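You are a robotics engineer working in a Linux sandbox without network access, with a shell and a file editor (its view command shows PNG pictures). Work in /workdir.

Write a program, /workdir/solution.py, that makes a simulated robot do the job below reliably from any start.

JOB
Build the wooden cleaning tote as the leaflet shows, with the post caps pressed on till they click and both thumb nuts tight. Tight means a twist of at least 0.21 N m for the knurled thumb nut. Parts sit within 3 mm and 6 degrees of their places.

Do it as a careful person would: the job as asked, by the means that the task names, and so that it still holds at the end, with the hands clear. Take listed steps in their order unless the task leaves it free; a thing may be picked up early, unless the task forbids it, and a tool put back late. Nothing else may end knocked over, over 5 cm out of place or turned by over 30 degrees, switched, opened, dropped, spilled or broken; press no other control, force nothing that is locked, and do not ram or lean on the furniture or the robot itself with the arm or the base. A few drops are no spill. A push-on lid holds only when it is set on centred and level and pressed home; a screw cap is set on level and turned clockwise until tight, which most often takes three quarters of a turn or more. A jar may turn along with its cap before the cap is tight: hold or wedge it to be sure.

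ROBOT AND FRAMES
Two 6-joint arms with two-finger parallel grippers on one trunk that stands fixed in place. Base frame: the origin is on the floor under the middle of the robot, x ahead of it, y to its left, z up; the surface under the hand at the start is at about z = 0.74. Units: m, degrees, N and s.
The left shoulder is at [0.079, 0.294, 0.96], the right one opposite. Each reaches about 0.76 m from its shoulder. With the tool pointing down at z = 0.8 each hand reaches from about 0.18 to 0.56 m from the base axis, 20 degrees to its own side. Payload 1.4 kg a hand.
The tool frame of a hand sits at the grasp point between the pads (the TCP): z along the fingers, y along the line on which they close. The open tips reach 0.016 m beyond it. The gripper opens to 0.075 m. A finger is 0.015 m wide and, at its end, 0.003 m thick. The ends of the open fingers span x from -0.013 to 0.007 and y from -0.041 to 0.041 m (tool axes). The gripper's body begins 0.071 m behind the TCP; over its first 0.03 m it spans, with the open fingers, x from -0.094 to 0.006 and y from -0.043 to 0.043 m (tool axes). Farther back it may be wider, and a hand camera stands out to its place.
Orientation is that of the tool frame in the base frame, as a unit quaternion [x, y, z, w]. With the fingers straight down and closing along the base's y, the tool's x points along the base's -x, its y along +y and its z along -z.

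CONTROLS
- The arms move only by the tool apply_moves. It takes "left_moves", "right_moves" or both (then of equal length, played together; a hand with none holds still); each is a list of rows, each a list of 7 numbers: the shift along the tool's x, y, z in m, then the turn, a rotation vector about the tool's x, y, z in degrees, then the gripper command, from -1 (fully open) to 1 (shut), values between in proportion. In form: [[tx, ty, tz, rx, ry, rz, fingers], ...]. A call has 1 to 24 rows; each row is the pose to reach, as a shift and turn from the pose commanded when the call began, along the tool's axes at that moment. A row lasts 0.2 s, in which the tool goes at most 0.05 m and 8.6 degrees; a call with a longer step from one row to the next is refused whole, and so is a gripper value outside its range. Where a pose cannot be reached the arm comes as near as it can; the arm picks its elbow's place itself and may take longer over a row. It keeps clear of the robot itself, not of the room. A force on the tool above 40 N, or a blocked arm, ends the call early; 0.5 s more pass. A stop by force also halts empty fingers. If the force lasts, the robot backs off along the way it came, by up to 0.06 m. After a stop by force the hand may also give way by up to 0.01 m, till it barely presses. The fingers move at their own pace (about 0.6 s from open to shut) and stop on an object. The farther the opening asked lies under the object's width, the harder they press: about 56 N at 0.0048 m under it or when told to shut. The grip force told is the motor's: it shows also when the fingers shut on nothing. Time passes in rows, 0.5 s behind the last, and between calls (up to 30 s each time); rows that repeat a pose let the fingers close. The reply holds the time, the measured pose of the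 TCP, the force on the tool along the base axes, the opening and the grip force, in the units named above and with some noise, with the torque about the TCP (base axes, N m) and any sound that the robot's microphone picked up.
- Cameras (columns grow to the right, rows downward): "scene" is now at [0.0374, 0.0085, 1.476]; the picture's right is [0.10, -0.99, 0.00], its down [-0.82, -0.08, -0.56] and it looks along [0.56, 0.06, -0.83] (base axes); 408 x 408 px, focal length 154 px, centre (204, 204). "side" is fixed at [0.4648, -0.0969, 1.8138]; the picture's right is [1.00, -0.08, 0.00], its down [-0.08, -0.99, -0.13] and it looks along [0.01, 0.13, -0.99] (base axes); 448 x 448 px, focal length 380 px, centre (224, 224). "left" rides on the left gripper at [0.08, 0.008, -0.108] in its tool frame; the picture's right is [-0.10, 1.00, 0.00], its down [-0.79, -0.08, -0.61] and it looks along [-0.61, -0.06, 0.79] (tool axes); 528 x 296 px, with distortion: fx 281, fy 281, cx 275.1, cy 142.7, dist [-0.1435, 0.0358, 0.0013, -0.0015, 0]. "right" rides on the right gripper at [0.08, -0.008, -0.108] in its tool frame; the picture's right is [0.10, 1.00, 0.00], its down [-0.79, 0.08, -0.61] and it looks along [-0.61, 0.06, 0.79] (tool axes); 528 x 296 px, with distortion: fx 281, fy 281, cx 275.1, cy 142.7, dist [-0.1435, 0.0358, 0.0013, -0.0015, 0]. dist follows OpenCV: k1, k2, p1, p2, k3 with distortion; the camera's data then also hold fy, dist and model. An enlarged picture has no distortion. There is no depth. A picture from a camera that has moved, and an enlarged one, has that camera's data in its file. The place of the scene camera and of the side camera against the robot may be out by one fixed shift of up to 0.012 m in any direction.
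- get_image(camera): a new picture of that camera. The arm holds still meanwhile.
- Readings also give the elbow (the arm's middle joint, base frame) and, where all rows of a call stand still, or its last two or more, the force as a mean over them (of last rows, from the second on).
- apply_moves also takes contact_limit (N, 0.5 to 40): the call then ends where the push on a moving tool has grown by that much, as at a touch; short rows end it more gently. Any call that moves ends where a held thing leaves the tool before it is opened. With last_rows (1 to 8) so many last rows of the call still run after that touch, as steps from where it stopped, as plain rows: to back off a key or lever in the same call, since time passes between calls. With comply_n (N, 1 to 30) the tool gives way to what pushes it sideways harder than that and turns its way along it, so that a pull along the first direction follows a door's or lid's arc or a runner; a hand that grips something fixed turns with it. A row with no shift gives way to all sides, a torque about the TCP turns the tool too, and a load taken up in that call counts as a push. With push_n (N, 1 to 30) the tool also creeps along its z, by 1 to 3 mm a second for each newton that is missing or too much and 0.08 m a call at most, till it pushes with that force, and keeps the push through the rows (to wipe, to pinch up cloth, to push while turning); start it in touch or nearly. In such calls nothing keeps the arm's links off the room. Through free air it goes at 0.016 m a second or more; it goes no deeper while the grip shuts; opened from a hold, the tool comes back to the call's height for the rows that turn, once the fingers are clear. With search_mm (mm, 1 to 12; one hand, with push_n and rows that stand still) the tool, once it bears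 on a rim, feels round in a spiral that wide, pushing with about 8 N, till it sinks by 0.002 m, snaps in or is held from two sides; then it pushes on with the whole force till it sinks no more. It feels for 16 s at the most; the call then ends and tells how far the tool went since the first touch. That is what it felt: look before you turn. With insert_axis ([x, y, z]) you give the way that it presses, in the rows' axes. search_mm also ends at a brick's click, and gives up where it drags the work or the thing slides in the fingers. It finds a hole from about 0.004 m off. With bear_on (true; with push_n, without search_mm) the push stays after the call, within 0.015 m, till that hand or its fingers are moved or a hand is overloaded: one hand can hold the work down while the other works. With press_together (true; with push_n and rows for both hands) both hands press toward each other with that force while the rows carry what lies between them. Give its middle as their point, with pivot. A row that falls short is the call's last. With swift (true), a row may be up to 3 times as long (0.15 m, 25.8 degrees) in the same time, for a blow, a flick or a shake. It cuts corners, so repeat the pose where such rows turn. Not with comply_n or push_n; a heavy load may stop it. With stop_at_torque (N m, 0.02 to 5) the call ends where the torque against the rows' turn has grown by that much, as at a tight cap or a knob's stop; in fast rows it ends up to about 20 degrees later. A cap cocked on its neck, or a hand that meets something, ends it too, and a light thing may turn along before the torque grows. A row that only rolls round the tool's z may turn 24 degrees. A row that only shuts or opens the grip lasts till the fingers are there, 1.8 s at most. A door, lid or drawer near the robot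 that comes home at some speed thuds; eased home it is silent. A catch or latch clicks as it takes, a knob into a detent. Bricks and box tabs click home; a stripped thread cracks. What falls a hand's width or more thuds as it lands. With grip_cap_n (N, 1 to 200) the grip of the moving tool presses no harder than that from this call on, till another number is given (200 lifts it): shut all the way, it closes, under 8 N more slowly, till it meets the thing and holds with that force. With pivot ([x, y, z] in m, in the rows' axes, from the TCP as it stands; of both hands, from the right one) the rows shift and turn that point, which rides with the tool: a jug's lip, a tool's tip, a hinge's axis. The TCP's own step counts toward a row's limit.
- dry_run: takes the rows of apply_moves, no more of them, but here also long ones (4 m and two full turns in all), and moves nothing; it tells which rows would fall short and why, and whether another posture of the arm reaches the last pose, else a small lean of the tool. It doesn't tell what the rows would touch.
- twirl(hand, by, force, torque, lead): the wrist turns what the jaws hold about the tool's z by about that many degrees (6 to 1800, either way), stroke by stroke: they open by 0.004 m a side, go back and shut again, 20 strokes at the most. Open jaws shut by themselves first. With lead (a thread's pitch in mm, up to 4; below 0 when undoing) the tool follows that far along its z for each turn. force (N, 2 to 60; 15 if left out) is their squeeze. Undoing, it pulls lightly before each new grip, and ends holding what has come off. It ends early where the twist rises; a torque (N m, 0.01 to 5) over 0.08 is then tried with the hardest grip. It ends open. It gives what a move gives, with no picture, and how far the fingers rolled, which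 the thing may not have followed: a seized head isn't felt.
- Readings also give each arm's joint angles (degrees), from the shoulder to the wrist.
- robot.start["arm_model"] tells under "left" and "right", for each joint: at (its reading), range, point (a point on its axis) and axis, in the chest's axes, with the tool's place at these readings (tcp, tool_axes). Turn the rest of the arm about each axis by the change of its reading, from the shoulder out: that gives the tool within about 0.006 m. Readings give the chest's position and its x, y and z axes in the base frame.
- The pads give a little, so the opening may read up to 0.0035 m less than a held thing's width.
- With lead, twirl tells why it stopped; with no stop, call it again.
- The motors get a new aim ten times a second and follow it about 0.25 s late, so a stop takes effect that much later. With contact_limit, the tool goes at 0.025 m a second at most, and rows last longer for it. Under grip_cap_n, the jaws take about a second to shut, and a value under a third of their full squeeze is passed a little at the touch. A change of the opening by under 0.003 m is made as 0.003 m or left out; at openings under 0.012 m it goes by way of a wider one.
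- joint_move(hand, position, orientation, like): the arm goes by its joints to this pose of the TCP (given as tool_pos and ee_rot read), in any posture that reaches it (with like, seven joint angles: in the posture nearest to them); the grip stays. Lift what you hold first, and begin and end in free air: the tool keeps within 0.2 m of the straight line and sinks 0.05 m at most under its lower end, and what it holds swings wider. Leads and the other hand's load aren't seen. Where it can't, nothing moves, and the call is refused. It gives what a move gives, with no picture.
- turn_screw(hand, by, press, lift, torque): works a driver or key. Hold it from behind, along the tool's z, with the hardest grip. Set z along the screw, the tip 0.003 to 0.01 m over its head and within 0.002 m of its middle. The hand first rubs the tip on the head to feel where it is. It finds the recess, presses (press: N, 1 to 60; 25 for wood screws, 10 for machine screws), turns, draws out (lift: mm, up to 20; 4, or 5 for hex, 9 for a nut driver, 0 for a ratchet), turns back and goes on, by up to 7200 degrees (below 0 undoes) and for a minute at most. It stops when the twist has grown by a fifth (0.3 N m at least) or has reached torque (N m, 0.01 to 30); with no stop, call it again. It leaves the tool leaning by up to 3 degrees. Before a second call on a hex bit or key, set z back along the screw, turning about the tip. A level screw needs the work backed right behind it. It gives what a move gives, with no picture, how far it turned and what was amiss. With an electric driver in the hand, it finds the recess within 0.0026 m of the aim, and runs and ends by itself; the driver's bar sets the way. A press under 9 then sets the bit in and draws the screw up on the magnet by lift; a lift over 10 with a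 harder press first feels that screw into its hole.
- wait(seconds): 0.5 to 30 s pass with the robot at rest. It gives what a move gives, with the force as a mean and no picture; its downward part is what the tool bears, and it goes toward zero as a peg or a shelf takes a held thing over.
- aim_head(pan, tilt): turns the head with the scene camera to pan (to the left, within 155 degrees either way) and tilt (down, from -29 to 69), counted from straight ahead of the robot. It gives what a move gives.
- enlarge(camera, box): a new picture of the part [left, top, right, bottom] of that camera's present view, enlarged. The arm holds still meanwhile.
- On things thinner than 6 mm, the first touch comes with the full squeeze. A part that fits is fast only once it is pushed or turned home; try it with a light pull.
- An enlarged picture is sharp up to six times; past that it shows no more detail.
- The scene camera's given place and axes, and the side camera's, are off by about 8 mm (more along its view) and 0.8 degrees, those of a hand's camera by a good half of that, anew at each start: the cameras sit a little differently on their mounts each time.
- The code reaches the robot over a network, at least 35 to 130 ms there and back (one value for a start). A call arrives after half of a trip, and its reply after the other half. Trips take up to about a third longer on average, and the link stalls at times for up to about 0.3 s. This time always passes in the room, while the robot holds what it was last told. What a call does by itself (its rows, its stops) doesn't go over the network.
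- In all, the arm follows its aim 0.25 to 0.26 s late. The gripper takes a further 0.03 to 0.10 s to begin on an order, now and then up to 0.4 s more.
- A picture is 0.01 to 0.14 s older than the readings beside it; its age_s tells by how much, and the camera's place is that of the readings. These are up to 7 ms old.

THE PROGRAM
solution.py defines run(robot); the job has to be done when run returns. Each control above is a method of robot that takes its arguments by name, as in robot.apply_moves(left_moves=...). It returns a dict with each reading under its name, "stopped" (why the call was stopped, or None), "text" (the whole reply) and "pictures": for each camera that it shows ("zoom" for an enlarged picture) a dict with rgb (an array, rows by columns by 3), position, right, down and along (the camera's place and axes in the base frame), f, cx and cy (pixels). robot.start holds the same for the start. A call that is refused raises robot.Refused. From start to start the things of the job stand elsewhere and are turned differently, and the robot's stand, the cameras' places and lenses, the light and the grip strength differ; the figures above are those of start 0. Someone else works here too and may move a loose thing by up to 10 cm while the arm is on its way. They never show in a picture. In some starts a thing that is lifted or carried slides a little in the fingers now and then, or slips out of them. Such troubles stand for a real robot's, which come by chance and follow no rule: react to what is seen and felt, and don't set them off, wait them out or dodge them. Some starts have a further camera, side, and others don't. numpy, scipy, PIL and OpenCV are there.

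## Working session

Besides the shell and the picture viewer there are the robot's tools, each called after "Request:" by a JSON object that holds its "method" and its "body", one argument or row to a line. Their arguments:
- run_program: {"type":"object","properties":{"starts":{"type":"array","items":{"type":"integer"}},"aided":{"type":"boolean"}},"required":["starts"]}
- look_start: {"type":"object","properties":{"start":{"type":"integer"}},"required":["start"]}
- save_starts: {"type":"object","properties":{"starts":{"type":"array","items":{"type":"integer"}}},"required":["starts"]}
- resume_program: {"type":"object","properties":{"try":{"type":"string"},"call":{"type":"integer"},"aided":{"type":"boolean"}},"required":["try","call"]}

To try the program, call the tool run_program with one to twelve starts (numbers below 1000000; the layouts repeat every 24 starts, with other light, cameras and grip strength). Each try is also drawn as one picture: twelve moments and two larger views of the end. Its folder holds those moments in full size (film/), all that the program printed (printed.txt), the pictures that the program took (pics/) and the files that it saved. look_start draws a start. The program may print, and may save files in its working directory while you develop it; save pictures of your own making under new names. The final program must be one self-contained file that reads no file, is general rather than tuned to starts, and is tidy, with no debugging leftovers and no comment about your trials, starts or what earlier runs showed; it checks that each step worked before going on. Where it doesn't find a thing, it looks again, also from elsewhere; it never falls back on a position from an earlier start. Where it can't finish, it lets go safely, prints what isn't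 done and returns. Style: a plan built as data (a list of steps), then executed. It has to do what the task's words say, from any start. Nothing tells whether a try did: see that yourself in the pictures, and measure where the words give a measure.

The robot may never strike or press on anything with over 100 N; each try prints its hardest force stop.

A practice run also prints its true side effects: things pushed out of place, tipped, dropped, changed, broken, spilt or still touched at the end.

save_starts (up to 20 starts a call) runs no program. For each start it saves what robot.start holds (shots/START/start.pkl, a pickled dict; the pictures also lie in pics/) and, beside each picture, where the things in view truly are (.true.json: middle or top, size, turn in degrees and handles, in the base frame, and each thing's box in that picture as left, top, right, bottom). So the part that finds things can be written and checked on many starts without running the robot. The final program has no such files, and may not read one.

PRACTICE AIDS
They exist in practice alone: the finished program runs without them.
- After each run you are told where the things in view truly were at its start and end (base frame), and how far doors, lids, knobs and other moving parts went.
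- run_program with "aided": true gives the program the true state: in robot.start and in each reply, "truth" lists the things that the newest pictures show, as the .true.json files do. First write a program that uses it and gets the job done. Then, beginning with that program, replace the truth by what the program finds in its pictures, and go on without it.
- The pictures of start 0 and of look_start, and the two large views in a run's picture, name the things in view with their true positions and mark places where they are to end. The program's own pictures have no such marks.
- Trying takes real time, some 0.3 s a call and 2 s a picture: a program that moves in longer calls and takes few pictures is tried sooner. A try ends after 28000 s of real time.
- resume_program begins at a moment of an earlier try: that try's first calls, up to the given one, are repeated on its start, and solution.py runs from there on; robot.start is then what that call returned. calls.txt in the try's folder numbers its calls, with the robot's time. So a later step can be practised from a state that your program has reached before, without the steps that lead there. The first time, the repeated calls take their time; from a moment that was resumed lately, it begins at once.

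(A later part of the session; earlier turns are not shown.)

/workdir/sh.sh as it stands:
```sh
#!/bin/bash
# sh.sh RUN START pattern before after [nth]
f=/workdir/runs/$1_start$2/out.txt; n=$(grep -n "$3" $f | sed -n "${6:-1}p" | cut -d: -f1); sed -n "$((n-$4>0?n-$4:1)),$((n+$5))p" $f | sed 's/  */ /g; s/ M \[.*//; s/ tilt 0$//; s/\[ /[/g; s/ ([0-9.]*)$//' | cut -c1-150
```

```bash
cd /workdir && ./sh.sh 022 4 "STEP screw on the thumb nut 2" 0 140 | cut -c1-200
```

```text
[914 1363] STEP screw on the thumb nut 2 real 1654 cpu 188
[914 1363] carry 0.0 right
[914 1363] route room 38 mid 33 37 via [31 44 46 79 -7 -72 4 55 50 73 -6 -69]
[915 1368] swing r p[533. -314. 805.] q[5. 54. 64. 58. -1. -86.]
[916 1368] see#348 nut True s0.88 e164 su3 tier0/1 yellow d [0.1 -2.9 0.8 -0.2 0. -0.2] 
[917 1368] see#349 nut True s0.82 e324 su4 tier0/1 yellow d [-0.2 -0.2 0.4 -0.1 -0. 0. ] 
[918 1369] settle True [-1.5 0.6 -0.9]
[920 1372] settle True [0.4 -0.4 0.4]
[921 1373] grip 26.5
[922 1373] see#350 nut True s0.75 e253 su0 tier0/3 yellow d [-0.3 0. -0. 0.4 0.3 0. ] 
[924 1376] see#351 nut True s0.77 e264 su0 tier0/3 yellow d [0.1 -0. -0.2 0.1 -0.1 0. ] 
[924 1376] route room 40 mid 27 24 via [18 35 64 66 -4 -107 34 35 59 79 -1 -103]
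[925 1381] .22 [1.8 2.7 34.2] lag [-1.8 0.5 0.8] F [1.8 2.1 0.5]
[925 1381] swing r p[284. 14. 976.] q[62. 22. 79. 75. -0. -107.]
[926 1381] see#352 base True s0.65 e567 su2 tier0/3 brown d [-1. 1.2 -0.6 -0.2 0.4 -0.1] err [-8.2 -6.5 2.3]
[927 1381] see#353 nut True s0.83 e177 su1 tier0/3 yellow d [-0.1 0. 0.2 0. -0.1 0. ] 
[927 1381] see#354 base True s0.67 e716 su1 tier0/3 brown d [-0.2 0. -0.3 -0. 0.1 0. ] err [-8.1 -6.5 2.2]
[928 1384] .2 [0.3 -0.1 26.9] lag [0.3 0.5 -1.6] F [3.2 5.2 2.1]
[928 1384] settle True [-0. -0.3 1.4 -0. -0.3 1.4]
[929 1385] .2 [0.5 -0.1 19.6] lag [0.1 0.7 -2.2] F [-2.8 -6.1 -2.7]
[929 1385] settle True [-0. -0.5 2.1 -0. -0.5 2.1]
[930 1385] see#355 nut True s0.83 e177 su0 tier0/3 yellow d [-0.1 -0. 0.1 0. -0. 0. ] 
[930 1385] see#356 base True s0.68 e757 su1 tier0/3 brown d [0.7 0.7 -0.4 0. 0.1 -0.2] err [-8. -6.7 2.2]
[931 1387] .1 [-1.7 -0.9 16.7] lag [1.1 -0.8 -3.9] F [0.8 0.5 0. ]
[932 1388] .1 [-0.9 -1.7 13.3] lag [2.5 -1.3 -2.8] F [3.8 6.3 2.2]
[933 1389] .1 [0.5 0.4 13.1] lag [1.5 -0.7 -2.4] F [-0.4 -0.3 -0.9]
[934 1390] .1 [-1.2 0.6 12. ] lag [1.1 -2. -1.1] F [0.3 1.1 0. ]
[935 1390] .1 [-0.6 0.5 12.2] lag [0.8 -2.4 -0.1] F [0.3 2.5 -0.9]
[936 1391] .1 [-0.8 0.1 12.6] lag [0.9 -3. 0.4] F [0.7 1.6 -0.3]
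[936 1391] settle False [0. 0.8 -0.9 0. 0.8 -0.9]
[937 1393] .4 [-1.1 -0.4 9.8] lag [1.5 -3.2 -4.9] F [1.9 3.6 3.8]
[938 1396] .16 [-1.4 -0.4 9.6] lag [1.7 -3.3 -7.6] F [2.2 7.1 5.6]
[939 1400] .16 [-0.7 0.2 9.1] lag [1.1 -2.7 -7.4] F [0.2 0.1 2.9]
[939 1400] lower nut False 9.1
[940 1402] .4 [0.8 -0.3 10.4] lag [1.3 -1.5 8.6] F [-1.7 -3. -7.9]
[941 1402] see#357 nut True s0.86 e180 su0 tier0/1 yellow d [0.2 0. 0.1 0. -0.1 0. ] 
[941 1402] see#358 base True s0.63 e718 su2 tier0/3 brown d [1.6 -1.6 0.2 0. -0.2 0.5] err [-7.6 -6.3 1.3]
[942 1403] .1 [-1.1 0.5 10.7] lag [0.9 -2.7 10.7] F [-4.3 -7.4 -8.6]
[943 1404] .1 [-1.1 2.2 11.5] lag [-1.1 -3.6 12. ] F [4. 8.5 -3.7]
[944 1405] .1 [-0.9 0.5 11.2] lag [-1.2 -4.4 13.8] F [2.3 3.1 -6.4]
[945 1406] .1 [0.1 -1.1 11.3] lag [-0.1 -4.2 15.4] F [3.7 2.7 -4.9]
[946 1407] .1 [0.3 -1.5 11.5] lag [0.9 -4. 17.1] F [1.4 0.7 -8.2]
[947 1408] .1 [1.3 -1.6 11.3] lag [1.8 -2.8 18.9] F [0.3 0.5 -9. ]
[947 1408] settle False [-1.5 -1.4 -2.2 -1.5 -1.4 -2.2]
[948 1409] .4 [0.7 -1.7 10.8] lag [2.3 -3.2 11.3] F [3.6 6.2 -1.8]
[949 1413] .16 [2.9 -2.8 10.4] lag [3.1 -0.8 11.2] F [-1.8 -2. -6.7]
[950 1416] .16 [4.8 -4.3 10.9] lag [4.4 1.2 10.4] F [1.5 4.6 -3. ]
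[950 1416] lower nut False 10.9
[951 1418] .4 [6.8 -6.7 17.6] lag [5.9 2.4 20.3] F [2.1 3.2 -6.5]
[951 1418] PRINT screw on the thumb nut 2: the nut does not go in
[952 1419] recover missing []
[952 1419] route room 23 mid 23 24 via [61 21 81 80 -2 -108 61 21 81 79 -1 -108]
[953 1420] .1 [1.5 -3.5 34.7] lag [3.1 1.4 0.1] F [-2.8 -5.8 -13.3]
[953 1420] swing r p[279. 11. 976.] q[62. 21. 80. 75. -2. -108.]
[954 1420] see#359 base False s0.33 e47 su20 tier0/3 brown d [3. -12.5 -3.2 -0.6 -0.9 0.7] err [17.4 -4.3 -13.7] tilt 10
[954 1420] PRINT screw on the thumb nut 2: the base is not where it was
[955 1422] recover missing []
[955 1422] ferry nut 1.4 right [310. -185.]
[955 1422] route room 25 mid 40 40 via [41 1 100 79 0 -56 39 10 106 65 1 -32]
[956 1428] REPLY apply_moves stopped in row 24 (right hand): the force on the tool passed its limit at 41 N (the readings are from after the stop); th
[956 1428] PRINT screw on the thumb nut 2: the arm was stopped in row 24 (right hand): the force on the tool passed its limit at 41 N (the readings ar
[957 1429] recover missing []
[957 1429] ferry nut 0.1 right [330. -185.]
[957 1429] route room 40 mid 40 40 via [27 14 106 54 -4 9 24 20 110 47 -2 15]
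[958 1432] REPLY apply_moves stopped in row 7 (right hand): the force on the tool passed its limit at 43 N (the readings are from after the stop); the
[958 1432] PRINT screw on the thumb nut 2: the arm was stopped in row 7 (right hand): the force on the tool passed its limit at 43 N (the readings are
[959 1433] recover missing []
[959 1433] ferry nut 0.2 right [310. -185.]
[959 1433] route room 40 mid 37 40 via [24 14 107 55 -8 20 23 18 113 46 -4 21]
[960 1436] REPLY apply_moves stopped in row 7 (right hand): the force on the tool passed its limit at 48 N (the readings are from after the stop); the
[960 1436] PRINT screw on the thumb nut 2: the arm was stopped in row 7 (right hand): the force on the tool passed its limit at 48 N (the readings are
[961 1438] recover missing []
[961 1438] ferry nut 0.2 right [330. -185.]
[961 1438] route room 40 mid 36 40 via [23 15 106 53 -12 23 22 20 111 46 -6 22]
[962 1440] REPLY apply_moves stopped in row 7 (right hand): the force on the tool passed its limit at 47 N (the readings are from after the stop); the
[962 1440] PRINT screw on the thumb nut 2: the arm was stopped in row 7 (right hand): the force on the tool passed its limit at 47 N (the readings are
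[963 1442] recover missing []
[963 1442] ferry nut 0.2 right [350. -185.]
[963 1442] route room 40 mid 40 40 via [22 18 102 53 -10 23 21 23 106 47 -5 21]
[964 1444] REPLY apply_moves stopped in row 7 (right hand): the force on the tool passed its limit at 47 N (the readings are from after the stop); the
[964 1444] PRINT screw on the thumb nut 2: the arm was stopped in row 7 (right hand): the force on the tool passed its limit at 47 N (the readings are
[965 1446] recover missing []
[965 1446] ferry nut 0.1 right [370. -185.]
[965 1446] route room 40 mid 37 40 via [21 21 98 54 -9 22 20 27 101 49 -4 20]
[966 1448] REPLY apply_moves stopped in row 8 (right hand): the force on the tool passed its limit at 42 N (the readings are from after the stop); the
[966 1448] PRINT screw on the thumb nut 2: the arm was stopped in row 8 (right hand): the force on the tool passed its limit at 42 N (the readings are
[967 1450] recover missing []
[967 1450] ferry nut 0.1 right [370. -185.]
[967 1450] route room 40 mid 38 40 via [20 24 95 56 -9 21 19 28 100 50 -4 20]
[968 1453] REPLY apply_moves stopped in row 8 (right hand): the force on the tool passed its limit at 46 N (the readings are from after the stop); the
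[968 1453] PRINT screw on the thumb nut 2: the arm was stopped in row 8 (right hand): the force on the tool passed its limit at 46 N (the readings are
[969 1454] recover missing []
[969 1454] ferry nut 0.1 right [390. -185.]
[969 1454] route room 40 mid 40 40 via [19 26 92 57 -8 20 18 31 95 52 -4 19]
[970 1457] REPLY apply_moves stopped in row 8 (right hand): the force on the tool passed its limit at 42 N (the readings are from after the stop); the
[970 1457] PRINT screw on the thumb nut 2: the arm was stopped in row 8 (right hand): the force on the tool passed its limit at 42 N (the readings are
[971 1459] recover missing []
[971 1459] ferry nut 0.1 right [390. -185.]
[971 1459] route room 40 mid 40 40 via [19 28 88 60 -7 20 18 32 93 53 -3 19]
[972 1461] REPLY apply_moves stopped in row 8 (right hand): the force on the tool passed its limit at 45 N (the readings are from after the stop); the
[972 1461] PRINT screw on the thumb nut 2: the arm was stopped in row 8 (right hand): the force on the tool passed its limit at 45 N (the readings are
[973 1463] recover missing []
[973 1463] ferry nut 0.1 right [390. -185.]
[973 1463] route room 40 mid 40 40 via [19 29 87 59 -6 20 18 32 93 53 -3 19]
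[974 1466] REPLY apply_moves stopped in row 8 (right hand): the force on the tool passed its limit at 45 N (the readings are from after the stop); the
[974 1466] PRINT screw on the thumb nut 2: the arm was stopped in row 8 (right hand): the force on the tool passed its limit at 45 N (the readings are
[974 1466] STEP let go real 1845 cpu 200
[975 1467] ferry nut 0.1 right [410. -185.]
[975 1467] route room 40 mid 40 40 via [19 30 85 60 -5 20 18 35 88 54 -2 18]
[976 1470] REPLY apply_moves stopped in row 8 (right hand): the force on the tool passed its limit at 43 N (the readings are from after the stop); the
[976 1470] PRINT let go: the arm was stopped in row 8 (right hand): the force on the tool passed its limit at 43 N (the readings are from after the st
[977 1472] recover missing []
[978 1473] ferry nut 0.1 right [430. -185.]
[978 1473] route room 40 mid 40 40 via [18 35 72 68 -4 19 17 39 79 60 -2 17]
[980 1480] PRINT let go: something holds the hand back
[980 1480] PRINT Not done: screw on the thumb nut 2; put the rack back; take the hands clear
[980 1480] TRUTH [('post', [0.75, 0.83], 0), ('post', [0.75, 0.83], 0), ('post', [0.75, 0.83], 0), ('post', [0.75, 0.83], 0), ('anel', [0.755, 0.829],
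[980 1480] END real 1874 cpu 201
```

View /workdir/runs/022_start4/film.png

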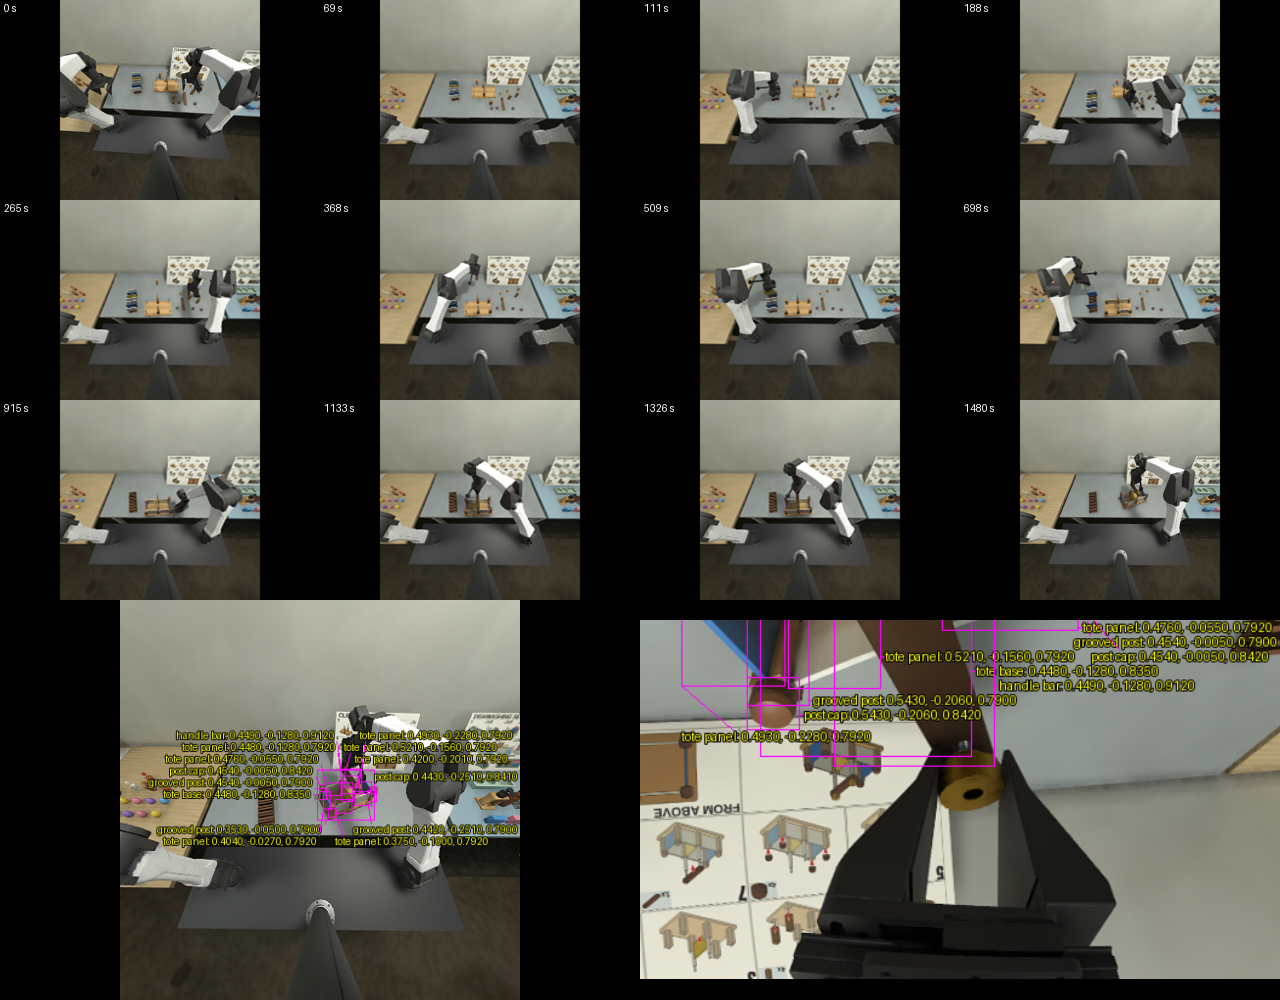

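```bash
cd /workdir && grep -h "lower nut" runs/01[2-9]_*/out.txt runs/022*/out.txt | awk '{print $(NF-2), $(NF-1)}' | sort | uniq -c | tr '\n' ';'; echo; ./sh.sh 022 6 "the held thing left" 32 30 | cut -c1-170
```

```text
      1 False 10.9;      1 False 11.8;      1 False 8.5;      1 False 9.1;      1 True 4.3;      1 True 5.7;      1 True 7.0;      1 True 7.1;      1 True 7.3;      1 True 7.4;      1 True 7.6;      5 True 7.7;      4 True 7.8;      1 True 7.9;      1 True 8.0;      3 True 8.1;      4 True 8.2;      1 True 8.3;      1 True 8.4;      1 True 8.5;      1 True 8.9;      1 True 9.0;      1 True 9.1;      1 True 9.2;
[725 1132] see#272 base True s0.72 e690 su0 tier0/1 brown d [0.4 0.7 0.3 0.1 0.1 -0.1] err [-5.3 -0.6 0.7]
[725 1132] see#273 bar True s0.88 e305 su2 tier0/1 brown d [0.4 0. -0.4 0.3 0.8 -0.2] err [-4.7 0.1 -1.9]
[725 1132] check_seat bar [-0. 0.2 -0.4] err [-4.7 0.1 -1.9] tilt 0
[725 1132] STEP screw on the thumb nut 1 real 1315 cpu 170
[725 1132] carry inf None
[725 1132] ferry nut 1.3 left [310. -85.]
[725 1132] route room 36 mid 40 15 via [-17 9 94 58 6 -48 -1 -6 104 79 7 -53]
[726 1140] swing l p[210. 188. 807.] q[-13. 8. 144. 34. 14. -58.]
[727 1140] see#274 nut True s0.84 e146 su10 tier0/1 yellow d [-1.2 -2.9 1.6 -0.5 0.1 -0.2] 
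[727 1140] see#275 base True s0.60 e394 su13 tier0/3 white d [-0.4 -1.4 -1.5 -0.1 0.4 -0.2] err [-6.4 -0.2 0.5]
[728 1140] see#276 nut True s0.74 e275 su7 tier0/1 yellow d [-0.1 -0.1 0.9 -0. 0.1 0. ] 
[729 1142] settle True [0.1 0.7 1.3]
[731 1146] settle True [-0.1 -0.7 0.1]
[732 1147] grip 26.9
[733 1147] see#277 nut True s0.67 e222 su2 tier0/3 yellow d [-1. -0.1 1.2 0.7 0.3 -0. ] 
[735 1149] see#278 nut True s0.74 e259 su0 tier0/3 yellow d [0. 0. -0.1 0.1 -0.1 -0. ] 
[735 1149] route room 23 mid 28 26 via [-39 -17 118 65 -6 -31 -41 21 87 42 -7 32]
[737 1159] swing l p[306. -90. 805.] q[-68. 53. 71. 57. -13. 82.]
[738 1159] see#279 nut True s0.72 e248 su0 tier0/3 yellow d [-0. 0. -0. 0. 0.1 -0. ] 
[741 1163] settle True [-0.1 1.5 -1.5 -0.1 1.5 -1.5]
[743 1165] grip 50.0
[745 1167] see#280 nut True s0.73 e251 su8 tier0/1 yellow d [0.6 -0.6 4.5 0.4 -0.1 -0. ] 
[745 1167] carry 0.3 left
[745 1167] route room 28 mid 27 37 via [-64 51 76 51 -10 56 -61 47 80 44 -4 29]
[746 1172] swing l p[308. -79. 811.] q[-56. 43. 83. 38. 2. 4.]
[747 1172] see#281 nut True s0.77 e135 su2 tier0/1 yellow d [1.7 2.6 0.6 0.3 -0.2 -0.1] 
[747 1172] see#282 base True s0.61 e206 su3 tier0/3 None d [-1.4 0.4 0.9 -0. 0.2 0.2] err [-6.3 -0.1 0.4]
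[748 1172] see#283 nut True s0.74 e267 su1 tier0/1 yellow d [0.1 -0.2 0.1 -0. -0.1 0. ] 
[750 1176] settle True [1.2 0.1 2.2]
[752 1179] settle True [0.1 -0.6 -0.2]
[753 1181] grip 25.9
[754 1181] see#284 nut True s0.74 e242 su1 tier0/3 yellow d [-0.1 -0.1 0.7 -0.4 0.4 0. ] 
[755 1184] REPLY apply_moves stopped in row 6 (left hand): the held thing left the tool; the commanded pose is now the measured one ['stopped in row 6
[755 1184] PRINT screw on the thumb nut 1: the arm was stopped in row 6 (left hand): the held thing left the tool; the commanded pose is now the measu
[756 1184] grip 16.1
[757 1188] route room 40 mid 40 40 via [-10 9 86 76 2 3 43 6 111 75 1 1]
[759 1196] swing l p[80. 512. 977.] q[86. -3. 108. 74. 2. 0.]
[767 1196] see#285 base True s0.71 e3021 su2 tier1/3 brown d [1.1 1.1 0.5 -0. -0.2 -0.2] err [-5.3 -1.1 0.7]
[767 1196] see#286 leaflet True s0.87 e509 su2 tier0/1 None d [-0.3 -0. 0.1 -0. 0.1 -0. ] 
[767 1196] see#287 rack True s0.76 e1978 su0 tier0/1 None d [0. -0. -0. -0. 0. 0.] 
[767 1196] see#288 nut True s0.86 e102 su0 tier0/1 yellow d [0.1 -0.1 -0.1 0. 0. 0. ] 
[767 1196] see#289 nut True s0.80 e105 su0 tier0/1 yellow d [0. 0. 0. 0. 0. -0.] 
[767 1196] find nut True [303.8 -77.6 746.7]
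[767 1196] survey missing []
[767 1196] recover missing []
[767 1196] carry 0.3 left
[767 1196] route room 40 mid 40 37 via [36 14 113 78 -7 -1 -23 15 52 57 -5 -7]
[769 1210] swing l p[302. -74. 806.] q[-57. 42. 86. 36. 2. 3.]
[770 1210] see#290 nut True s0.82 e151 su3 tier0/1 yellow d [0.3 2.1 1.7 0.4 0. -0.2] 
[770 1210] see#291 base True s0.75 e302 su4 tier0/1 None d [-0.4 -0.8 0.6 0.1 0.2 0.2] err [-5.3 -1.1 0.6]
[771 1210] see#292 nut True s0.74 e275 su1 tier0/1 yellow d [0.1 -0. 0.2 0.1 -0.1 -0. ] 
[772 1212] settle True [-1.5 1.9 -0. ]
[774 1215] settle True [-0.2 -1.1 0.4]
[775 1216] grip 25.9
[776 1216] see#293 nut True s0.75 e250 su1 tier0/3 yellow d [-0.4 -0.1 0.9 -0.5 0.3 0. ] 
[778 1219] see#294 nut True s0.81 e277 su0 tier0/3 yellow d [0.1 -0. -0. -0.1 0.1 0. ] 
[778 1219] route room 40 mid 34 24 via [-43 35 72 65 -4 -41 -41 40 48 79 -19 -48]
[779 1225] .20 [3.7 2.3 35.5] lag [-1.6 2.7 -0.7] F [2.8 -1.2 0.7]
[779 1225] swing l p[443. 98. 974.] q[-27. 38. 54. 83. -13. -72.]
[780 1225] see#295 base True s0.58 e380 su3 tier0/3 brown d [-1.9 1. -0.5 0.1 -0.2 0.1] err [-5.2 -0.4 0.5]
[781 1225] see#296 nut True s0.86 e182 su0 tier0/1 yellow d [0.1 0. -0.1 -0. -0.1 -0. ] 
[781 1225] see#297 base True s0.59 e471 su2 tier0/3 brown d [0.4 0.6 -0.2 0.1 -0. 0. ] err [-5.2 -0.5 0.4]
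[782 1228] .3 [-0.5 -2.1 26. ] lag [1.9 -0.9 -0.5] F [2.8 -2.3 1.8]
```

```bash
cd /workdir && ./sh.sh 022 9 "STEP draw the rack" 0 40 | cut -c1-170; echo; ./sh.sh 022 9 "STEP put in the white side panel 4" 0 24 | cut -c1-170
```

```text
[47 102] STEP draw the rack within reach real 178 cpu 45
[47 102] best_haul rack 0.2 left [296.9 421.6] -> [309.4 421.6] turn 0 blockers []
[47 102] route room 40 mid 40 40 via [18 16 100 48 13 23 -34 7 104 61 6 12]
[49 111] swing r p[81. -517. 978.] q[-85. -3. 108. 71. -3. 2.]
[49 111] route room 40 mid 37 21 via [67 2 114 65 0 -19 50 6 119 56 0 -37]
[50 114] swing l p[295. 412. 857.] q[35. 11. 122. 49. -0. -55.]
[51 114] see#32 rack True s0.73 e2341 su6 tier0/1 None d [2.7 -1.5 0.7 -0.3 0.1 -0.1] 
[51 114] see base None
[51 114] see bar None
[52 114] see#35 panel True s0.84 e410 su5 tier0/1 white d [-0.5 0.2 -0.3 -0. 0.3 0.2] err [8.2 -6.5 -1.1]
[53 115] settle True [-0.3 0.1 0.3]
[55 118] settle True [-0.1 -0.6 0.1]
[56 119] grip 3.6
[56 119] settle True [0. 0. 0.]
[58 120] see#36 rack True s0.73 e2686 su0 tier0/1 None d [-0.6 -0.9 0. -0.3 0.5 0.1] 
[60 121] see#37 rack True s0.71 e2565 su0 tier0/3 None d [-0.6 -0.6 -0.1 -0.2 0.3 0.1] 
[62 123] see#38 rack True s0.69 e2444 su0 tier0/3 None d [-0. -1.2 0. -0.1 0.3 0. ] 
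[64 125] see#39 rack True s0.71 e2520 su0 tier0/3 None d [0.1 -0.8 -0.1 -0. 0.3 0.4] 
[66 126] see#40 rack True s0.71 e2496 su0 tier0/3 None d [-0.4 -1. -0.2 -0.1 0.3 0.1] 
[68 128] see#41 rack True s0.70 e2475 su0 tier0/3 None d [-0.1 -1. -0.1 0.1 0.2 0.1] 
[70 130] see#42 rack True s0.68 e2322 su0 tier0/3 None d [-0.5 -1.3 -0.2 0.1 0.2 -0. ] 
[72 131] see#43 rack True s0.68 e2323 su0 tier0/3 None d [-0.4 -0.5 -0.5 0.2 0.2 0.1] 
[74 135] grip 23.7
[76 137] see#44 rack True s0.65 e1519 su3 tier0/3 None d [-0.8 5.9 0.1 0.1 0.1 0.8] 
[76 137] STEP set the base within reach real 229 cpu 53
[76 137] best_haul base 4.0 left [397.9 177. ] -> [395. 180.] turn 0 blockers []
[76 137] STEP put in the corner post 1 real 235 cpu 58
[76 137] carry 0.3 left
[76 137] route room 16 mid 34 21 via [-1 29 83 51 -5 -29 -26 25 68 69 -2 -1]
[78 150] swing l p[440. 62. 866.] q[-35. 49. 62. 69. -1. 53.]
[79 150] see#45 post True s0.87 e624 su4 tier0/1 wood d [-0.4 -2.6 3. -0.4 0. -0.3] err [-1.3 -10.9 -1.2]
[79 150] see#46 base True s0.80 e261 su2 tier0/1 None d [-0.4 -0.2 -0.3 -0.1 0. 0. ] err [2.1 -9.9 1.3]
[79 150] see#47 cap True s0.83 e121 su19 tier0/1 brown d [-0.7 -0.5 1.2 -0.1 0.1 -0. ] err [-1.7 -7.7 -0.5]
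[80 150] see#48 post True s0.80 e835 su2 tier0/1 wood d [0.1 0.2 0.2 0. -0.1 0.1] err [-0.7 -10.1 -1.1]
[81 152] settle True [1. 0.1 3.9]
[83 155] settle True [0.3 -0.2 -0.5]
[84 156] grip 23.1
[85 156] see#49 post True s0.83 e688 su0 tier0/3 wood d [-0.5 0. 0.6 -0. -0.4 -0.3] err [-1.1 -9.6 -0.5]
[87 159] see#50 post True s0.85 e706 su1 tier0/3 wood d [-0.1 0.1 0.3 -0. -0.2 0.1] err [-1.2 -8.8 0.3] tilt 1
[87 159] route room 40 mid 37 26 via [-12 40 46 72 4 6 -15 42 60 76 4 -24]
[89 168] .31 [-1. -5.4 113.5] lag [1. 3.4 -1.2] F [2.9 0.1 -0.5]

[371 560] STEP put in the white side panel 4 real 688 cpu 96
[371 560] carry inf None
[371 560] PRINT put in the white side panel 4: no panel can be brought to its place
[372 563] recover missing []
[372 563] carry inf None
[372 563] PRINT put in the white side panel 4: no panel can be brought to its place
[373 564] recover missing []
[373 564] carry inf None
[373 564] PRINT put in the white side panel 4: no panel can be brought to its place
[374 564] recover missing []
[374 564] carry inf None
[374 564] PRINT put in the white side panel 4: no panel can be brought to its place
[375 565] recover missing []
[375 565] carry inf None
[375 565] PRINT put in the white side panel 4: no panel can be brought to its place
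[376 566] recover missing []
[376 566] carry inf None
[376 566] PRINT put in the white side panel 4: no panel can be brought to its place
[377 567] recover missing []
[377 567] carry inf None
[377 567] PRINT put in the white side panel 4: no panel can be brought to its place
[378 568] recover missing []
[378 568] carry inf None
[378 568] PRINT put in the white side panel 4: no panel can be brought to its place
[379 569] recover missing []
```

```bash
cd /workdir && grep -n "left the tool" runs/*/out.txt | grep REPLY | cut -c1-120; echo; grep -c "grip " runs/018*/out.txt runs/022*/out.txt runs/015*/out.txt| tr '\n' ' '; echo; grep -h "PRINT" runs/01[3-8]*/out.txt runs/022*/out.txt | sed 's/.*PRINT //; s/ [0-9]:/:/' | cut -c1-90 | sort | uniq -c | sort -rn | head -70
```

```text
runs/012_start7/out.txt:282:[ 268  471] REPLY apply_moves stopped in row 4 (left hand): the held thing left the tool; th
runs/013_start5/out.txt:423:[ 358  497] REPLY apply_moves stopped in row 13 (left hand): the held thing left the tool; t
runs/018_start7/out.txt:242:[ 224  366] REPLY apply_moves stopped in row 23 (right hand): the held thing left the tool; 
runs/022_start6/out.txt:978:[ 755 1184] REPLY apply_moves stopped in row 6 (left hand): the held thing left the tool; th

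runs/018_start0/out.txt:32 runs/018_start1/out.txt:114 runs/018_start10/out.txt:108 runs/018_start11/out.txt:48 runs/018_start2/out.txt:21 runs/018_start3/out.txt:120 runs/018_start4/out.txt:58 runs/018_start5/out.txt:94 runs/018_start6/out.txt:36 runs/018_start7/out.txt:102 runs/018_start9/out.txt:26 runs/022_start0/out.txt:104 runs/022_start11/out.txt:118 runs/022_start2/out.txt:96 runs/022_start4/out.txt:85 runs/022_start6/out.txt:96 runs/022_start9/out.txt:26 runs/015_start0/out.txt:86 runs/015_start1/out.txt:26 runs/015_start10/out.txt:24 runs/015_start2/out.txt:38 runs/015_start4/out.txt:18 runs/015_start6/out.txt:34 runs/015_start7/out.txt:31 runs/015_start8/out.txt:98 
     35 put in the white side panel: something holds the hand back
     24 put in the yellow divider: the panel cannot be made out
     23 put in the post cap: the arm was at the end of its reach
     22 put in the white side panel: no panel can be brought to its place
     21 put in the white side panel: the panel does not go in
     21 put in the post cap: something holds the hand back
     14 put in the corner post: something holds the hand back
     13 put in the corner post: something has been moved
     12 put in the blue end panel: no blue end panel 2 is to be seen
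     12 The tote is built.
     11 screw on the thumb nut: the arm was at the end of its reach
     10 put in the white side panel: no arm can move a panel to a free spot
      8 screw on the thumb nut: no nut can be brought to its place
      7 put in the white side panel: the arm was at the end of its reach
      7 put in the white side panel: a place is out of reach
      6 set the base within reach: the base sticks
      6 screw on the thumb nut: something holds the hand back
      5 screw on the thumb nut: the arm was stopped in row 8 (right hand): the force on the tool p
      5 put in the white side panel: the base is not where it was
      5 let go: the arm was at the end of its reach
      5 draw the rack within reach: the rack sticks
      4 screw on the thumb nut: the arm was stopped in row 7 (right hand): the force on the tool p
      4 put in the white side panel: the panel cannot be made out in the fingers
      4 put in the post cap: the cap cannot be made out
      4 let go: no arm can move a panel to a free spot
      3 put in the thumb nut: the base is not to be seen
      3 put in the handle bar: the bar stands otherwise than was thought
      3 Not done: put in the white side panel 4; put in the blue end panel 1; put in the blue end 
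      2 set the base within reach: something holds the hand back
      2 screw on the thumb nut: the nut does not run down its stud
      2 put in the white side panel: the rack cannot be made out
      2 put in the white side panel: the panel stands otherwise than was thought
      2 put in the post cap: something has been moved
      2 put in the handle bar: the bar cannot be made out
      2 let go: the panel does not go in
      2 Not done: screw on the thumb nut 2; put the rack back; take the hands clear
      2 Not done: put in the yellow divider; put in the white side panel 1; put in the white side 
      2 Not done: put in the white side panel 2; put in the white side panel 3; put in the white s
      2 Not done: put in the white side panel 1; put in the white side panel 2; put in the white s
      2 Not done: put in the post cap 1; put in the post cap 2; put in the post cap 3; put in the 
      1 set the base within reach: something has been moved
      1 screw on the thumb nut: the nut does not go in
      1 screw on the thumb nut: the base is not where it was
      1 screw on the thumb nut: the arm was stopped in row 6 (left hand): the held thing left the 
      1 screw on the thumb nut: the arm was stopped in row 24 (right hand): the force on the tool 
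      1 screw on the thumb nut: something has been moved
      1 put in the yellow divider: something holds the hand back
      1 put in the thumb nut: the nut is not in its seat
      1 put in the thumb nut: the base is not where it was
      1 put in the post cap: the arm was stopped in row 13 (left hand): the arm was blocked (arm n
      1 put in the handle bar: something holds the hand back
      1 put in the corner post: the post stands otherwise than was thought
      1 put in the corner post: the arm was stopped in row 23 (right hand): the held thing left th
      1 put in the blue end panel: the panel stands otherwise than was thought
      1 let go: the arm was stopped in row 8 (right hand): the force on the tool passed its limit 
      1 let go: the arm was stopped in row 13 (left hand): the held thing left the tool; the comma
      1 let go: something holds the hand back
      1 let go: a place is out of reach
      1 draw the rack within reach: the rack does not come along
      1 Not done: set the base within reach; put in the handle bar; put in the thumb nut 1
      1 Not done: screw on the thumb nut 1; screw on the thumb nut 2; put the rack back; take the 
      1 Not done: put in the thumb nut 1
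      1 Not done: put in the post cap 3; put in the post cap 4; put in the handle bar; screw on th
      1 Not done: put in the corner post 3; put in the corner post 4; put in the yellow divider; p
      1 Not done: put in the blue end panel 2; put in the post cap 1; put in the post cap 2; put i
      1 Not done: draw the rack within reach; set the base within reach; put in the handle bar; pu
```

```bash
cd /workdir && for x in "012 7" "018 7" "013 5"; do echo "== $x"; ./sh.sh $x "left the tool" 9 12 | cut -c1-150; done; grep -h "see#.*True.*tier[12]/" runs/018*/out.txt runs/022*/out.txt | grep -v "base\|rack\|leaflet" | cut -c1-140 | sed 's/  */ /g' | head -40
```

```text
== 012 7
[259 460] see#98 nut True s0.76 e129 su2 tier0/1 yellow d [0.1 -3.2 2. -0.3 -0.1 -0.1] 
[259 460] see#99 base True s0.89 e696 su2 tier0/1 wood d [0.2 -1.1 -0.5 -0.1 -0.1 0. ] err [-5.6 5.7 1.9]
[259 460] see#100 post True s0.88 e143 su1 tier0/1 wood d [-0.5 -0.5 -0.4 -0.1 0.1 -0.1] err [-1.4 8.9 -0.2]
[259 460] see post None
[260 460] see#102 nut True s0.60 e191 su3 tier0/1 yellow d [-0.3 -0. 0.6 -0. 0.1 0. ] 
[261 461] settle True [1.2 0.5 1.4]
[264 465] settle True [0.4 -0.2 0.1]
[265 466] grip 26.5
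[267 468] see#103 nut True s0.46 e84 su4 tier2/3 yellow d [5.2 -0.1 -6. -2.1 -4.1 -0. ] 
[268 471] REPLY apply_moves stopped in row 4 (left hand): the held thing left the tool; the commanded pose is now the measured one ['stopped in row 4 
[268 471] PRINT put in the thumb nut 2: the arm was stopped: stopped in row 4 (left hand): the held thing left the tool; the commanded pose is now the
[269 472] grip 16.0
[271 474] see#104 nut True s0.90 e65 su0 tier0/1 yellow d [0.1 0.2 -0.3 0. -0. 0. ] 
[271 474] find nut True [555.9 240.7 747.4]
[271 474] recover missing []
[271 474] carry 0.1 left
[272 479] swing l p[552. 240. 801.] q[-13. 60. 55. 63. 1. 93.]
[273 479] see#105 nut True s0.70 e111 su4 tier0/3 yellow d [5.7 2.6 -0.1 0. -0.1 -0. ] 
[273 479] see#106 base True s0.83 e572 su7 tier0/1 wood d [-3.4 0.4 -0.7 -0.1 0.2 0. ] err [-5.1 5.6 1.7]
[273 479] see#107 rack True s0.67 e280 su2 tier0/3 None d [-0.2 0.4 0. 0.1 0.1 0.1] 
[274 479] see#108 nut True s0.58 e174 su1 tier0/1 yellow d [-0.5 -0.2 0.6 0. 0.1 -0. ] 
[275 482] settle True [-0.1 0.6 -1. ]
== 018 7
[216 352] see#91 post True s0.84 e420 su6 tier0/1 wood d [-1.7 2.6 -2.7 -0.2 0.6 0.1] err [0.3 10. -0.5]
[216 352] see cap None
[217 352] see#93 post True s0.82 e616 su2 tier0/1 wood d [0.1 0.3 0.4 -0.2 -0. -0.1] err [0.3 10. -0.5]
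[218 354] settle True [1.1 -0.4 3. ]
[219 356] settle True [-0.3 -0.3 0.1]
[220 358] grip 23.1
[221 358] see#94 post True s0.81 e541 su2 tier0/3 wood d [-0.6 0.2 0.4 0.8 -0.4 0.1] err [-1.2 9.9 -0.2]
[223 361] see#95 post True s0.80 e539 su0 tier0/3 wood d [0.1 -0. -0.1 0. -0.1 0. ] err [-0.8 9.4 -1. ]
[223 361] route room 40 mid 40 40 via [18 29 72 75 -3 14 37 16 95 50 0 -28]
[224 366] REPLY apply_moves stopped in row 23 (right hand): the held thing left the tool; the commanded pose is now the measured one ['heard: thud', '
[224 366] PRINT put in the corner post 2: the arm was stopped in row 23 (right hand): the held thing left the tool; the commanded pose is now the meas
[225 368] grip 16.0
[226 369] route room 40 mid 40 40 via [0 10 99 64 1 -33 -43 3 104 69 0 -16]
[228 376] swing r p[79. -515. 977.] q[-86. -2. 107. 76. 1. -2.]
[236 376] see#96 base True s0.77 e2374 su3 tier0/1 wood d [-0.1 0.1 0.6 -0. -0.1 0.1] err [-5.1 7.6 1.9]
[236 376] see#97 leaflet True s0.90 e410 su1 tier0/1 None d [-0.2 0. 0.1 -0. 0.2 -0.1] 
[236 376] see#98 rack True s0.54 e972 su23 tier1/3 None d [-4.3 -33. 0. -0. -0.1 -0.3] 
[236 376] see#99 bar True s0.86 e296 su12 tier0/1 brown d [4. -2. -0.1 -0.1 -0.1 0.1] err [-14.1 9.7 -0.2]
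[236 376] see#100 post True s0.90 e514 su0 tier0/1 wood d [0. -0. -0.1 -0. -0. -0. ] err [3.5 7.6 -0.1]
[236 376] see#101 post True s0.87 e439 su0 tier0/1 wood d [0. -0. -0.1 -0. -0. 0. ] err [3.4 11. -0.1]
[236 376] see#102 nut True s0.79 e103 su1 tier0/1 yellow d [-0. 0.1 -0. -0. -0. 0. ] 
[236 376] see#103 nut True s0.84 e89 su1 tier0/1 yellow d [0. 0.1 -0.1 0. 0.1 0. ] 
== 013 5
[357 470] see#171 panel True s0.44 e17 su0 tier0/1 white d [0.1 -0. -0. 0. -0. 0. ] err far
[357 470] see#172 panel True s0.44 e37 su1 tier0/1 white d [0. 0. -0. -0.1 -0. 0.1] err [-24.3 4. -0.3] tilt 6
[357 470] see#173 panel True s0.43 e46 su2 tier0/1 white d [0.2 -0.2 0.1 0. 0.1 -0. ] err [8.9 11. -0.2] tilt 6
[357 470] see#174 panel False s0.40 e34 su6 tier0/1 white d [0.1 0.3 -0. 0.1 0. -0. ] err [8.4 7.2 -0.4] tilt 3
[357 470] see#175 panel True s0.81 e192 su0 tier0/1 white d [0. 0. -0. -0. -0. 0.1] err [7.4 2.3 0.1]
[357 470] see#176 panel False s0.35 e18 su0 tier0/1 wood d [-0. -0. 0.1 -0.1 0. 0. ] err [10.7 -1.4 -0.1] tilt 4
[357 470] PRINT put in the thumb nut 1: the base is not to be seen
[357 470] STEP let go real 435 cpu 88
[357 470] ferry nut 0.6 left [410. 515.]
[358 497] REPLY apply_moves stopped in row 13 (left hand): the held thing left the tool; the commanded pose is now the measured one ['stopped in row 1
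[358 497] PRINT let go: the arm was stopped in row 13 (left hand): the held thing left the tool; the commanded pose is now the measured one
[359 498] grip 15.8
[361 503] swing l p[82. 515. 981.] q[86. -3. 107. 77. 3. 3.]
[369 503] see#177 leaflet True s0.87 e473 su1 tier0/1 None d [-0.2 0. 0.1 0. 0.1 0. ] 
[369 503] see#178 rack True s0.52 e725 su11 tier1/3 None d [23.2 -0.6 -0.1 -0. 0.1 0.2] 
[369 503] see#179 post True s0.83 e520 su0 tier0/1 wood d [-0. 0. -0. 0. 0. 0.] err [5.3 1.4 -0.6]
[369 503] see#180 post True s0.87 e468 su0 tier0/1 wood d [0.1 -0. -0.1 -0. 0. -0. ] err [3.3 0.8 -0.3]
[369 503] see#181 post True s0.78 e429 su0 tier0/1 wood d [-0. 0. 0. -0. 0. -0.] err [4.3 0. -0.5]
[369 503] see#182 post True s0.79 e382 su0 tier0/1 wood d [0. 0. -0. 0. -0. 0.] err [3.7 -0.1 -0.2]
[369 503] see#183 nut True s0.87 e119 su0 tier0/1 yellow d [0. 0. -0. -0. -0. -0.] 
[369 503] see#184 cap True s0.88 e136 su0 tier0/1 brown d [0. -0. -0. 0. -0. 0.] err far
[369 503] see#185 cap True s0.87 e129 su0 tier0/1 brown d [0. 0. -0. 0. -0. 0.] err [4.9 -0. -0.6]
[ 130 231] see#64 post True s0.77 e614 su3 tier2/3 wood d [-0.5 0.9 1.4 1.2 -0.4 1.9] err [14.6 -3.1 2.2] tilt 1
[ 164 280] see#79 post True s0.77 e691 su4 tier2/3 wood d [-0.9 0.8 0.5 0.7 0.2 2.2] err [ 1.8 -6.5 1. ] tilt 1
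[ 303 488] see#124 panel True s0.87 e449 su5 tier1/2 white d [ 0.4 -1.7 -0.7 -2.5 -0.5 0.2] err [-12.7 3.9 -0.3] tilt 0
[ 393 641] see#147 panel True s0.92 e315 su1 tier1/2 white d [-0.2 -0.1 3.8 -0. 0.2 0. ] err [19.7 -5.7 6.1] tilt 3
[ 567 958] see#188 panel True s0.67 e183 su5 tier1/2 white d [ 0.1 -0.1 -2.9 -0.4 -0.1 -0.1] err [12. -7.2 -5.8] tilt 1
[ 609 1015] see#200 panel True s0.73 e198 su5 tier1/2 white d [ 0.4 0. -1.3 0.4 0. 0.2] err [ 11. -11.1 -1.3] tilt 1
[ 640 1058] see#210 panel True s0.80 e262 su6 tier1/2 white d [-1. 0.4 3.3 0.3 -0.3 0.3] err [ 18. -10.1 5.1] tilt 1
[ 725 1190] see#234 panel True s0.63 e219 su31 tier1/2 white d [ 2.7 -3.4 -3.6 9.3 -0.5 3.6] err [ 9.1 -10.6 0.2] tilt 24
[ 130 213] see#66 nut True s0.69 e76 su0 tier1/3 yellow d [ 0. 1.8 -0. 0.1 -0. 0. ] 
[ 174 269] see#83 post True s0.79 e647 su2 tier2/3 wood d [ 0.8 0.4 -1.1 0.3 0.1 1. ] err [-8.1 -9.3 2.2] tilt 0
[ 364 544] see#151 panel True s0.90 e405 su4 tier1/2 white d [-1.4 -1.3 0.8 2.8 0.1 0.2] err [ 5. -12.5 3.6] tilt 3
[ 497 752] see#196 panel True s0.88 e436 su5 tier1/2 white d [-5.8 -0.9 0.9 4.4 -0.1 0.1] err [ 3.6 -13.8 2. ] tilt 3
[ 576 869] see#223 panel True s0.81 e393 su3 tier1/2 white d [ 1.1 -0.8 -0.5 4. -0.1 -0.3] err [ 4.7 -9.8 3.3] tilt 3
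[ 618 931] see#237 panel True s0.78 e252 su4 tier1/2 white d [-1. 0.3 3.5 0.2 -0.4 0.2] err [ 3.8 -14.6 8.9] tilt 1
[ 641 962] see#243 panel True s0.84 e235 su20 tier1/2 white d [ 4.5 -0. -1.4 -0.1 -8.5 0. ] err [ 1.5 -13.6 7.6] tilt 9
[ 681 1014] see#255 panel True s0.86 e278 su1 tier1/2 white d [ 0.8 0. 2.3 0.1 -1.5 0.2] err [ 2.1 -10. 5.6] tilt 0
[ 702 1045] see#261 panel True s0.73 e363 su2 tier1/2 blue d [-4.4 0.5 0.5 0.2 -0.3 0.4] err [ 3.4 -14. 1.6] tilt 0
[ 709 1054] see#263 panel True s0.82 e255 su9 tier1/2 blue d [-2.2 0.2 4.2 -0.4 -1.1 -0.1] err [ 3.2 -16.9 8.2] tilt 1
[ 944 1397] see#340 bar True s0.80 e226 su4 tier1/3 brown d [-1.3 0.3 1.4 0.2 0.6 -0.1] err [ -1.2 -11. 1.2] tilt 0
[ 182 280] see#83 post True s0.78 e684 su14 tier2/3 wood d [-1. 0.6 1.5 0.1 0.3 2.8] err [-5.5 1. 4.5] tilt 1
[ 362 541] see#146 panel True s0.90 e285 su3 tier1/2 white d [-2. 0.1 -1.1 -0. 1.3 -0.1] err [-3.1 -4.7 7.4] tilt 2
[ 425 621] see#165 panel True s0.73 e342 su0 tier1/2 white d [-5.2 -0.1 -0.2 -0.1 -0. -0.4] err [ 0.3 -0.8 1.2] tilt 0
[ 448 649] see#171 panel True s0.88 e66 su4 tier1/2 white d [ 0.3 -0.2 -2. -0.3 0.5 -0.2] err [-7.7 -5.5 1.9] tilt 6
[ 454 662] see#173 panel True s0.59 e141 su19 tier1/2 white d [-5. 0.3 -4.1 0.7 6.8 -0.5] err [ 1.2 -3.1 -1.7] tilt 6
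[ 788 1122] see#280 bar True s0.76 e103 su22 tier2/3 brown d [-52.5 19.4 -4.6 0.8 0.4 -1.6] err [-0.2 -3. -0. ] tilt 0
[ 121 212] see#62 post True s0.80 e341 su3 tier1/2 wood d [ 2.4 -6. 1. -0.1 0. -1.7] err [-3.8 -4.2 0.3] tilt 0
[ 135 230] see#71 post True s0.64 e370 su5 tier2/3 wood d [ 0.7 0.3 -0.4 0.3 0.8 2.5] err [-5.8 6.1 0.6] tilt 0
[ 183 311] see#91 post True s0.67 e530 su2 tier2/3 wood d [-2.4 0.5 2. 0.3 -0.4 1.3] err [-3.9 4.7 2.7] tilt 0
[ 254 412] see#113 post True s0.70 e269 su14 tier2/3 brown d [ 32.1 -0.1 -47.9 0.3 0.1 0.5] err [-5.3 -3.1 0.2] tilt 90
[ 386 598] see#160 panel True s0.79 e383 su5 tier1/2 white d [ 1.6 -2.1 -0.2 -2.7 -0.5 0.2] err [-14.1 5.6 -1.3] tilt 0
[ 395 609] see#162 panel True s0.78 e267 su35 tier1/2 white d [-0.6 0.9 -2.1 1.6 0.9 -0. ] err [-12.2 4.3 -5.3] tilt 3
[ 651 988] see#246 panel True s0.81 e258 su4 tier1/2 white d [ 0.3 0.6 2.2 0.1 -1.8 0.5] err [-14. 3.5 4.4] tilt 1
[ 731 1104] see#273 panel True s0.68 e206 su10 tier1/2 blue d [-0.8 0.5 2.6 0.6 -0.2 -0.1] err [-11.4 4.7 -1.6] tilt 1
[ 311 454] see#123 panel True s0.63 e152 su6 tier1/2 white d [-2.6 0. 2.8 -0.2 -1.7 0.3] err [10.4 -6. 4.1] tilt 0
[ 213 313] see#91 post True s0.82 e752 su2 tier2/3 wood d [-1. -0.2 -0.1 0.4 -0.2 -1.8] err [ 0.6 -10.4 -1. ] tilt 0
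[ 411 618] see#156 panel True s0.85 e239 su5 tier1/2 white d [-1.9 0.2 2.4 -0.4 -1.9 -0.1] err [ 7.1 -13.5 7.5] tilt 0
[ 519 790] see#192 panel True s0.84 e227 su2 tier1/2 white d [-1.6 0.1 2.9 0.1 -0.8 0. ] err [ 5.9 -15.1 9.2] tilt 3
[ 587 894] see#213 panel True s0.73 e209 su7 tier1/2 white d [-0.2 0.5 0.1 0.4 0. 0.3] err [ 6. -12.7 6.2] tilt 1
[ 777 1182] see#269 panel True s0.86 e284 su10 tier1/2 white d [-0. 0.6 -0.4 0.3 0.1 0.6] err [ 7.1 -9. 1.1] tilt 1
[ 819 1243] see#282 panel True s0.82 e354 su4 tier1/2 white d [ 0.5 -1. -0.6 3.6 -0.2 -0.2] err [ 8.5 -7.3 -1.2] tilt 3
```

```bash
cd /workdir && cat tmp/off.py tmp/r5.py tmp/ed.py
```

```text
import glob,pickle,sys,time,os
exec(''.join(open(f).read() for f in sorted(glob.glob('/workdir/src/*.py'))))
np.set_printoptions(precision=1,suppress=True,linewidth=200)
sys.path.insert(0,'/workdir')
class R: pass
def world(s):
    """world from the true state saved for a start, or from the survey of run 007"""
    f=f'/workdir/tmp/W{s}.pkl'
    if not os.path.exists(f):
        import json
        from PIL import Image
        d=[d for d in sorted(glob.glob(f'/workdir/runs/*_start{s}')) if len(glob.glob(d+'/pics/*zoom.json'))>=8][-1];W=World()
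        data=stitch([{**json.load(open(g)),'rgb':np.array(Image.open(g[:-4]+'png').convert('RGB'))} for g in sorted(glob.glob(d+'/pics/*zoom.json'))[:8]])
        W.head=Camera(W.belief,W.floor,camera_pose(data),spread((6,6,9),.6));pic=Picture(data,W.head);W.map_table(pic);W.find_lost(pic)
        [W.observe(pic,p) for p in W.all('panel')]
        pickle.dump([(t.kind,t.T,t.colour,t.parent is not None, KINDS[t.kind].rests.index(t.rest) if 0 else 0) for t in W.things[:-1]]+[W.table_edges],open(f,'wb'))
    D=pickle.load(open(f,'rb'));W=World();W.table_edges=D[-1]
    for t,(k,T,c,ok,_) in zip(W.things,D[:-1]):
        t.colour=c
        if ok and k!='panel': t.attach(W.table,T,spread(1,1))
    r=R();r.start=pickle.load(open('/workdir/shots/0/start.pkl','rb'))
    arms=[Arm(r,W,x) for x in SIDES]
    return W,arms,Planner(W,arms)
exec(open('/workdir/tmp/off.py').read())
for s in map(int,sys.argv[1:]):
    W,arms,P=world(s); t0=time.time(); out=[s]
    P.reserved=[footprint(W.rack)]
    try:
        h,_=P.rack_haul()
        if h:
            out.append('rack %.1f %s turn %.0f bl %d'%(h.cost,(h.path[-1][:2,3]-h.path[0][:2,3])*1e3,wrap(heading(h.path[-1])-heading(h.path[0]))/DEG,len(h.blockers))); W.set_down(W.rack,h.path[-1],W.rack.rest,1,1)
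        now=P.work_costs(W.base.world()[None],SEATS)[0]; h=P.base_haul(SEATS)
        out.append('now %.1f'%now)
        if h:
            out.append('base %.1f %s->%s yaw %.0f->%.0f bl %d'%(h.cost,h.path[0][:2,3]*1e3,h.path[-1][:2,3]*1e3,heading(h.path[0])/DEG,heading(h.path[-1])/DEG,len(h.blockers))); W.set_down(W.base,h.path[-1],W.base.rest,1,1)
        for t in P.loose():
            if t.kind!='panel': t.parent=None
        cs=[]
        for seat in SEATS:
            c=[P.seat_costs(a,seat).min() for a in arms]
            if seat.kind=='panel': c=[c[int(W.rack.world()[1,3]<0)]]
            cs.append(min(c))
            if seat.kind=='nut': cs.append(max(len(P.stroke(a,seat,T)) for a in arms for T in HANDLING['nut'].holds[:2]))
            t=[t for t in W.all(seat.kind) if t.parent is not W.base][0]; t.attach(W.base,seat.T,spread(1,1)); t.seat=seat.T
        out.append(np.array(cs))
    except Trouble as e: out.append(e)
    print(*out,'%.0fs'%(time.time()-t0))
def sub(path, old, new):
    path='/workdir/'+path; s=open(path).read(); assert s.count(old)==1, (path, old[:70], s.count(old)); open(path,'w').write(s.replace(old,new))
def between(path, a, b, new):
    path='/workdir/'+path; s=open(path).read(); assert s.count(a)==1, (path, a, s.count(a)); i=s.index(a); j=s.index(b,i+1); open(path,'w').write(s[:i]+new+s[j:])
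```

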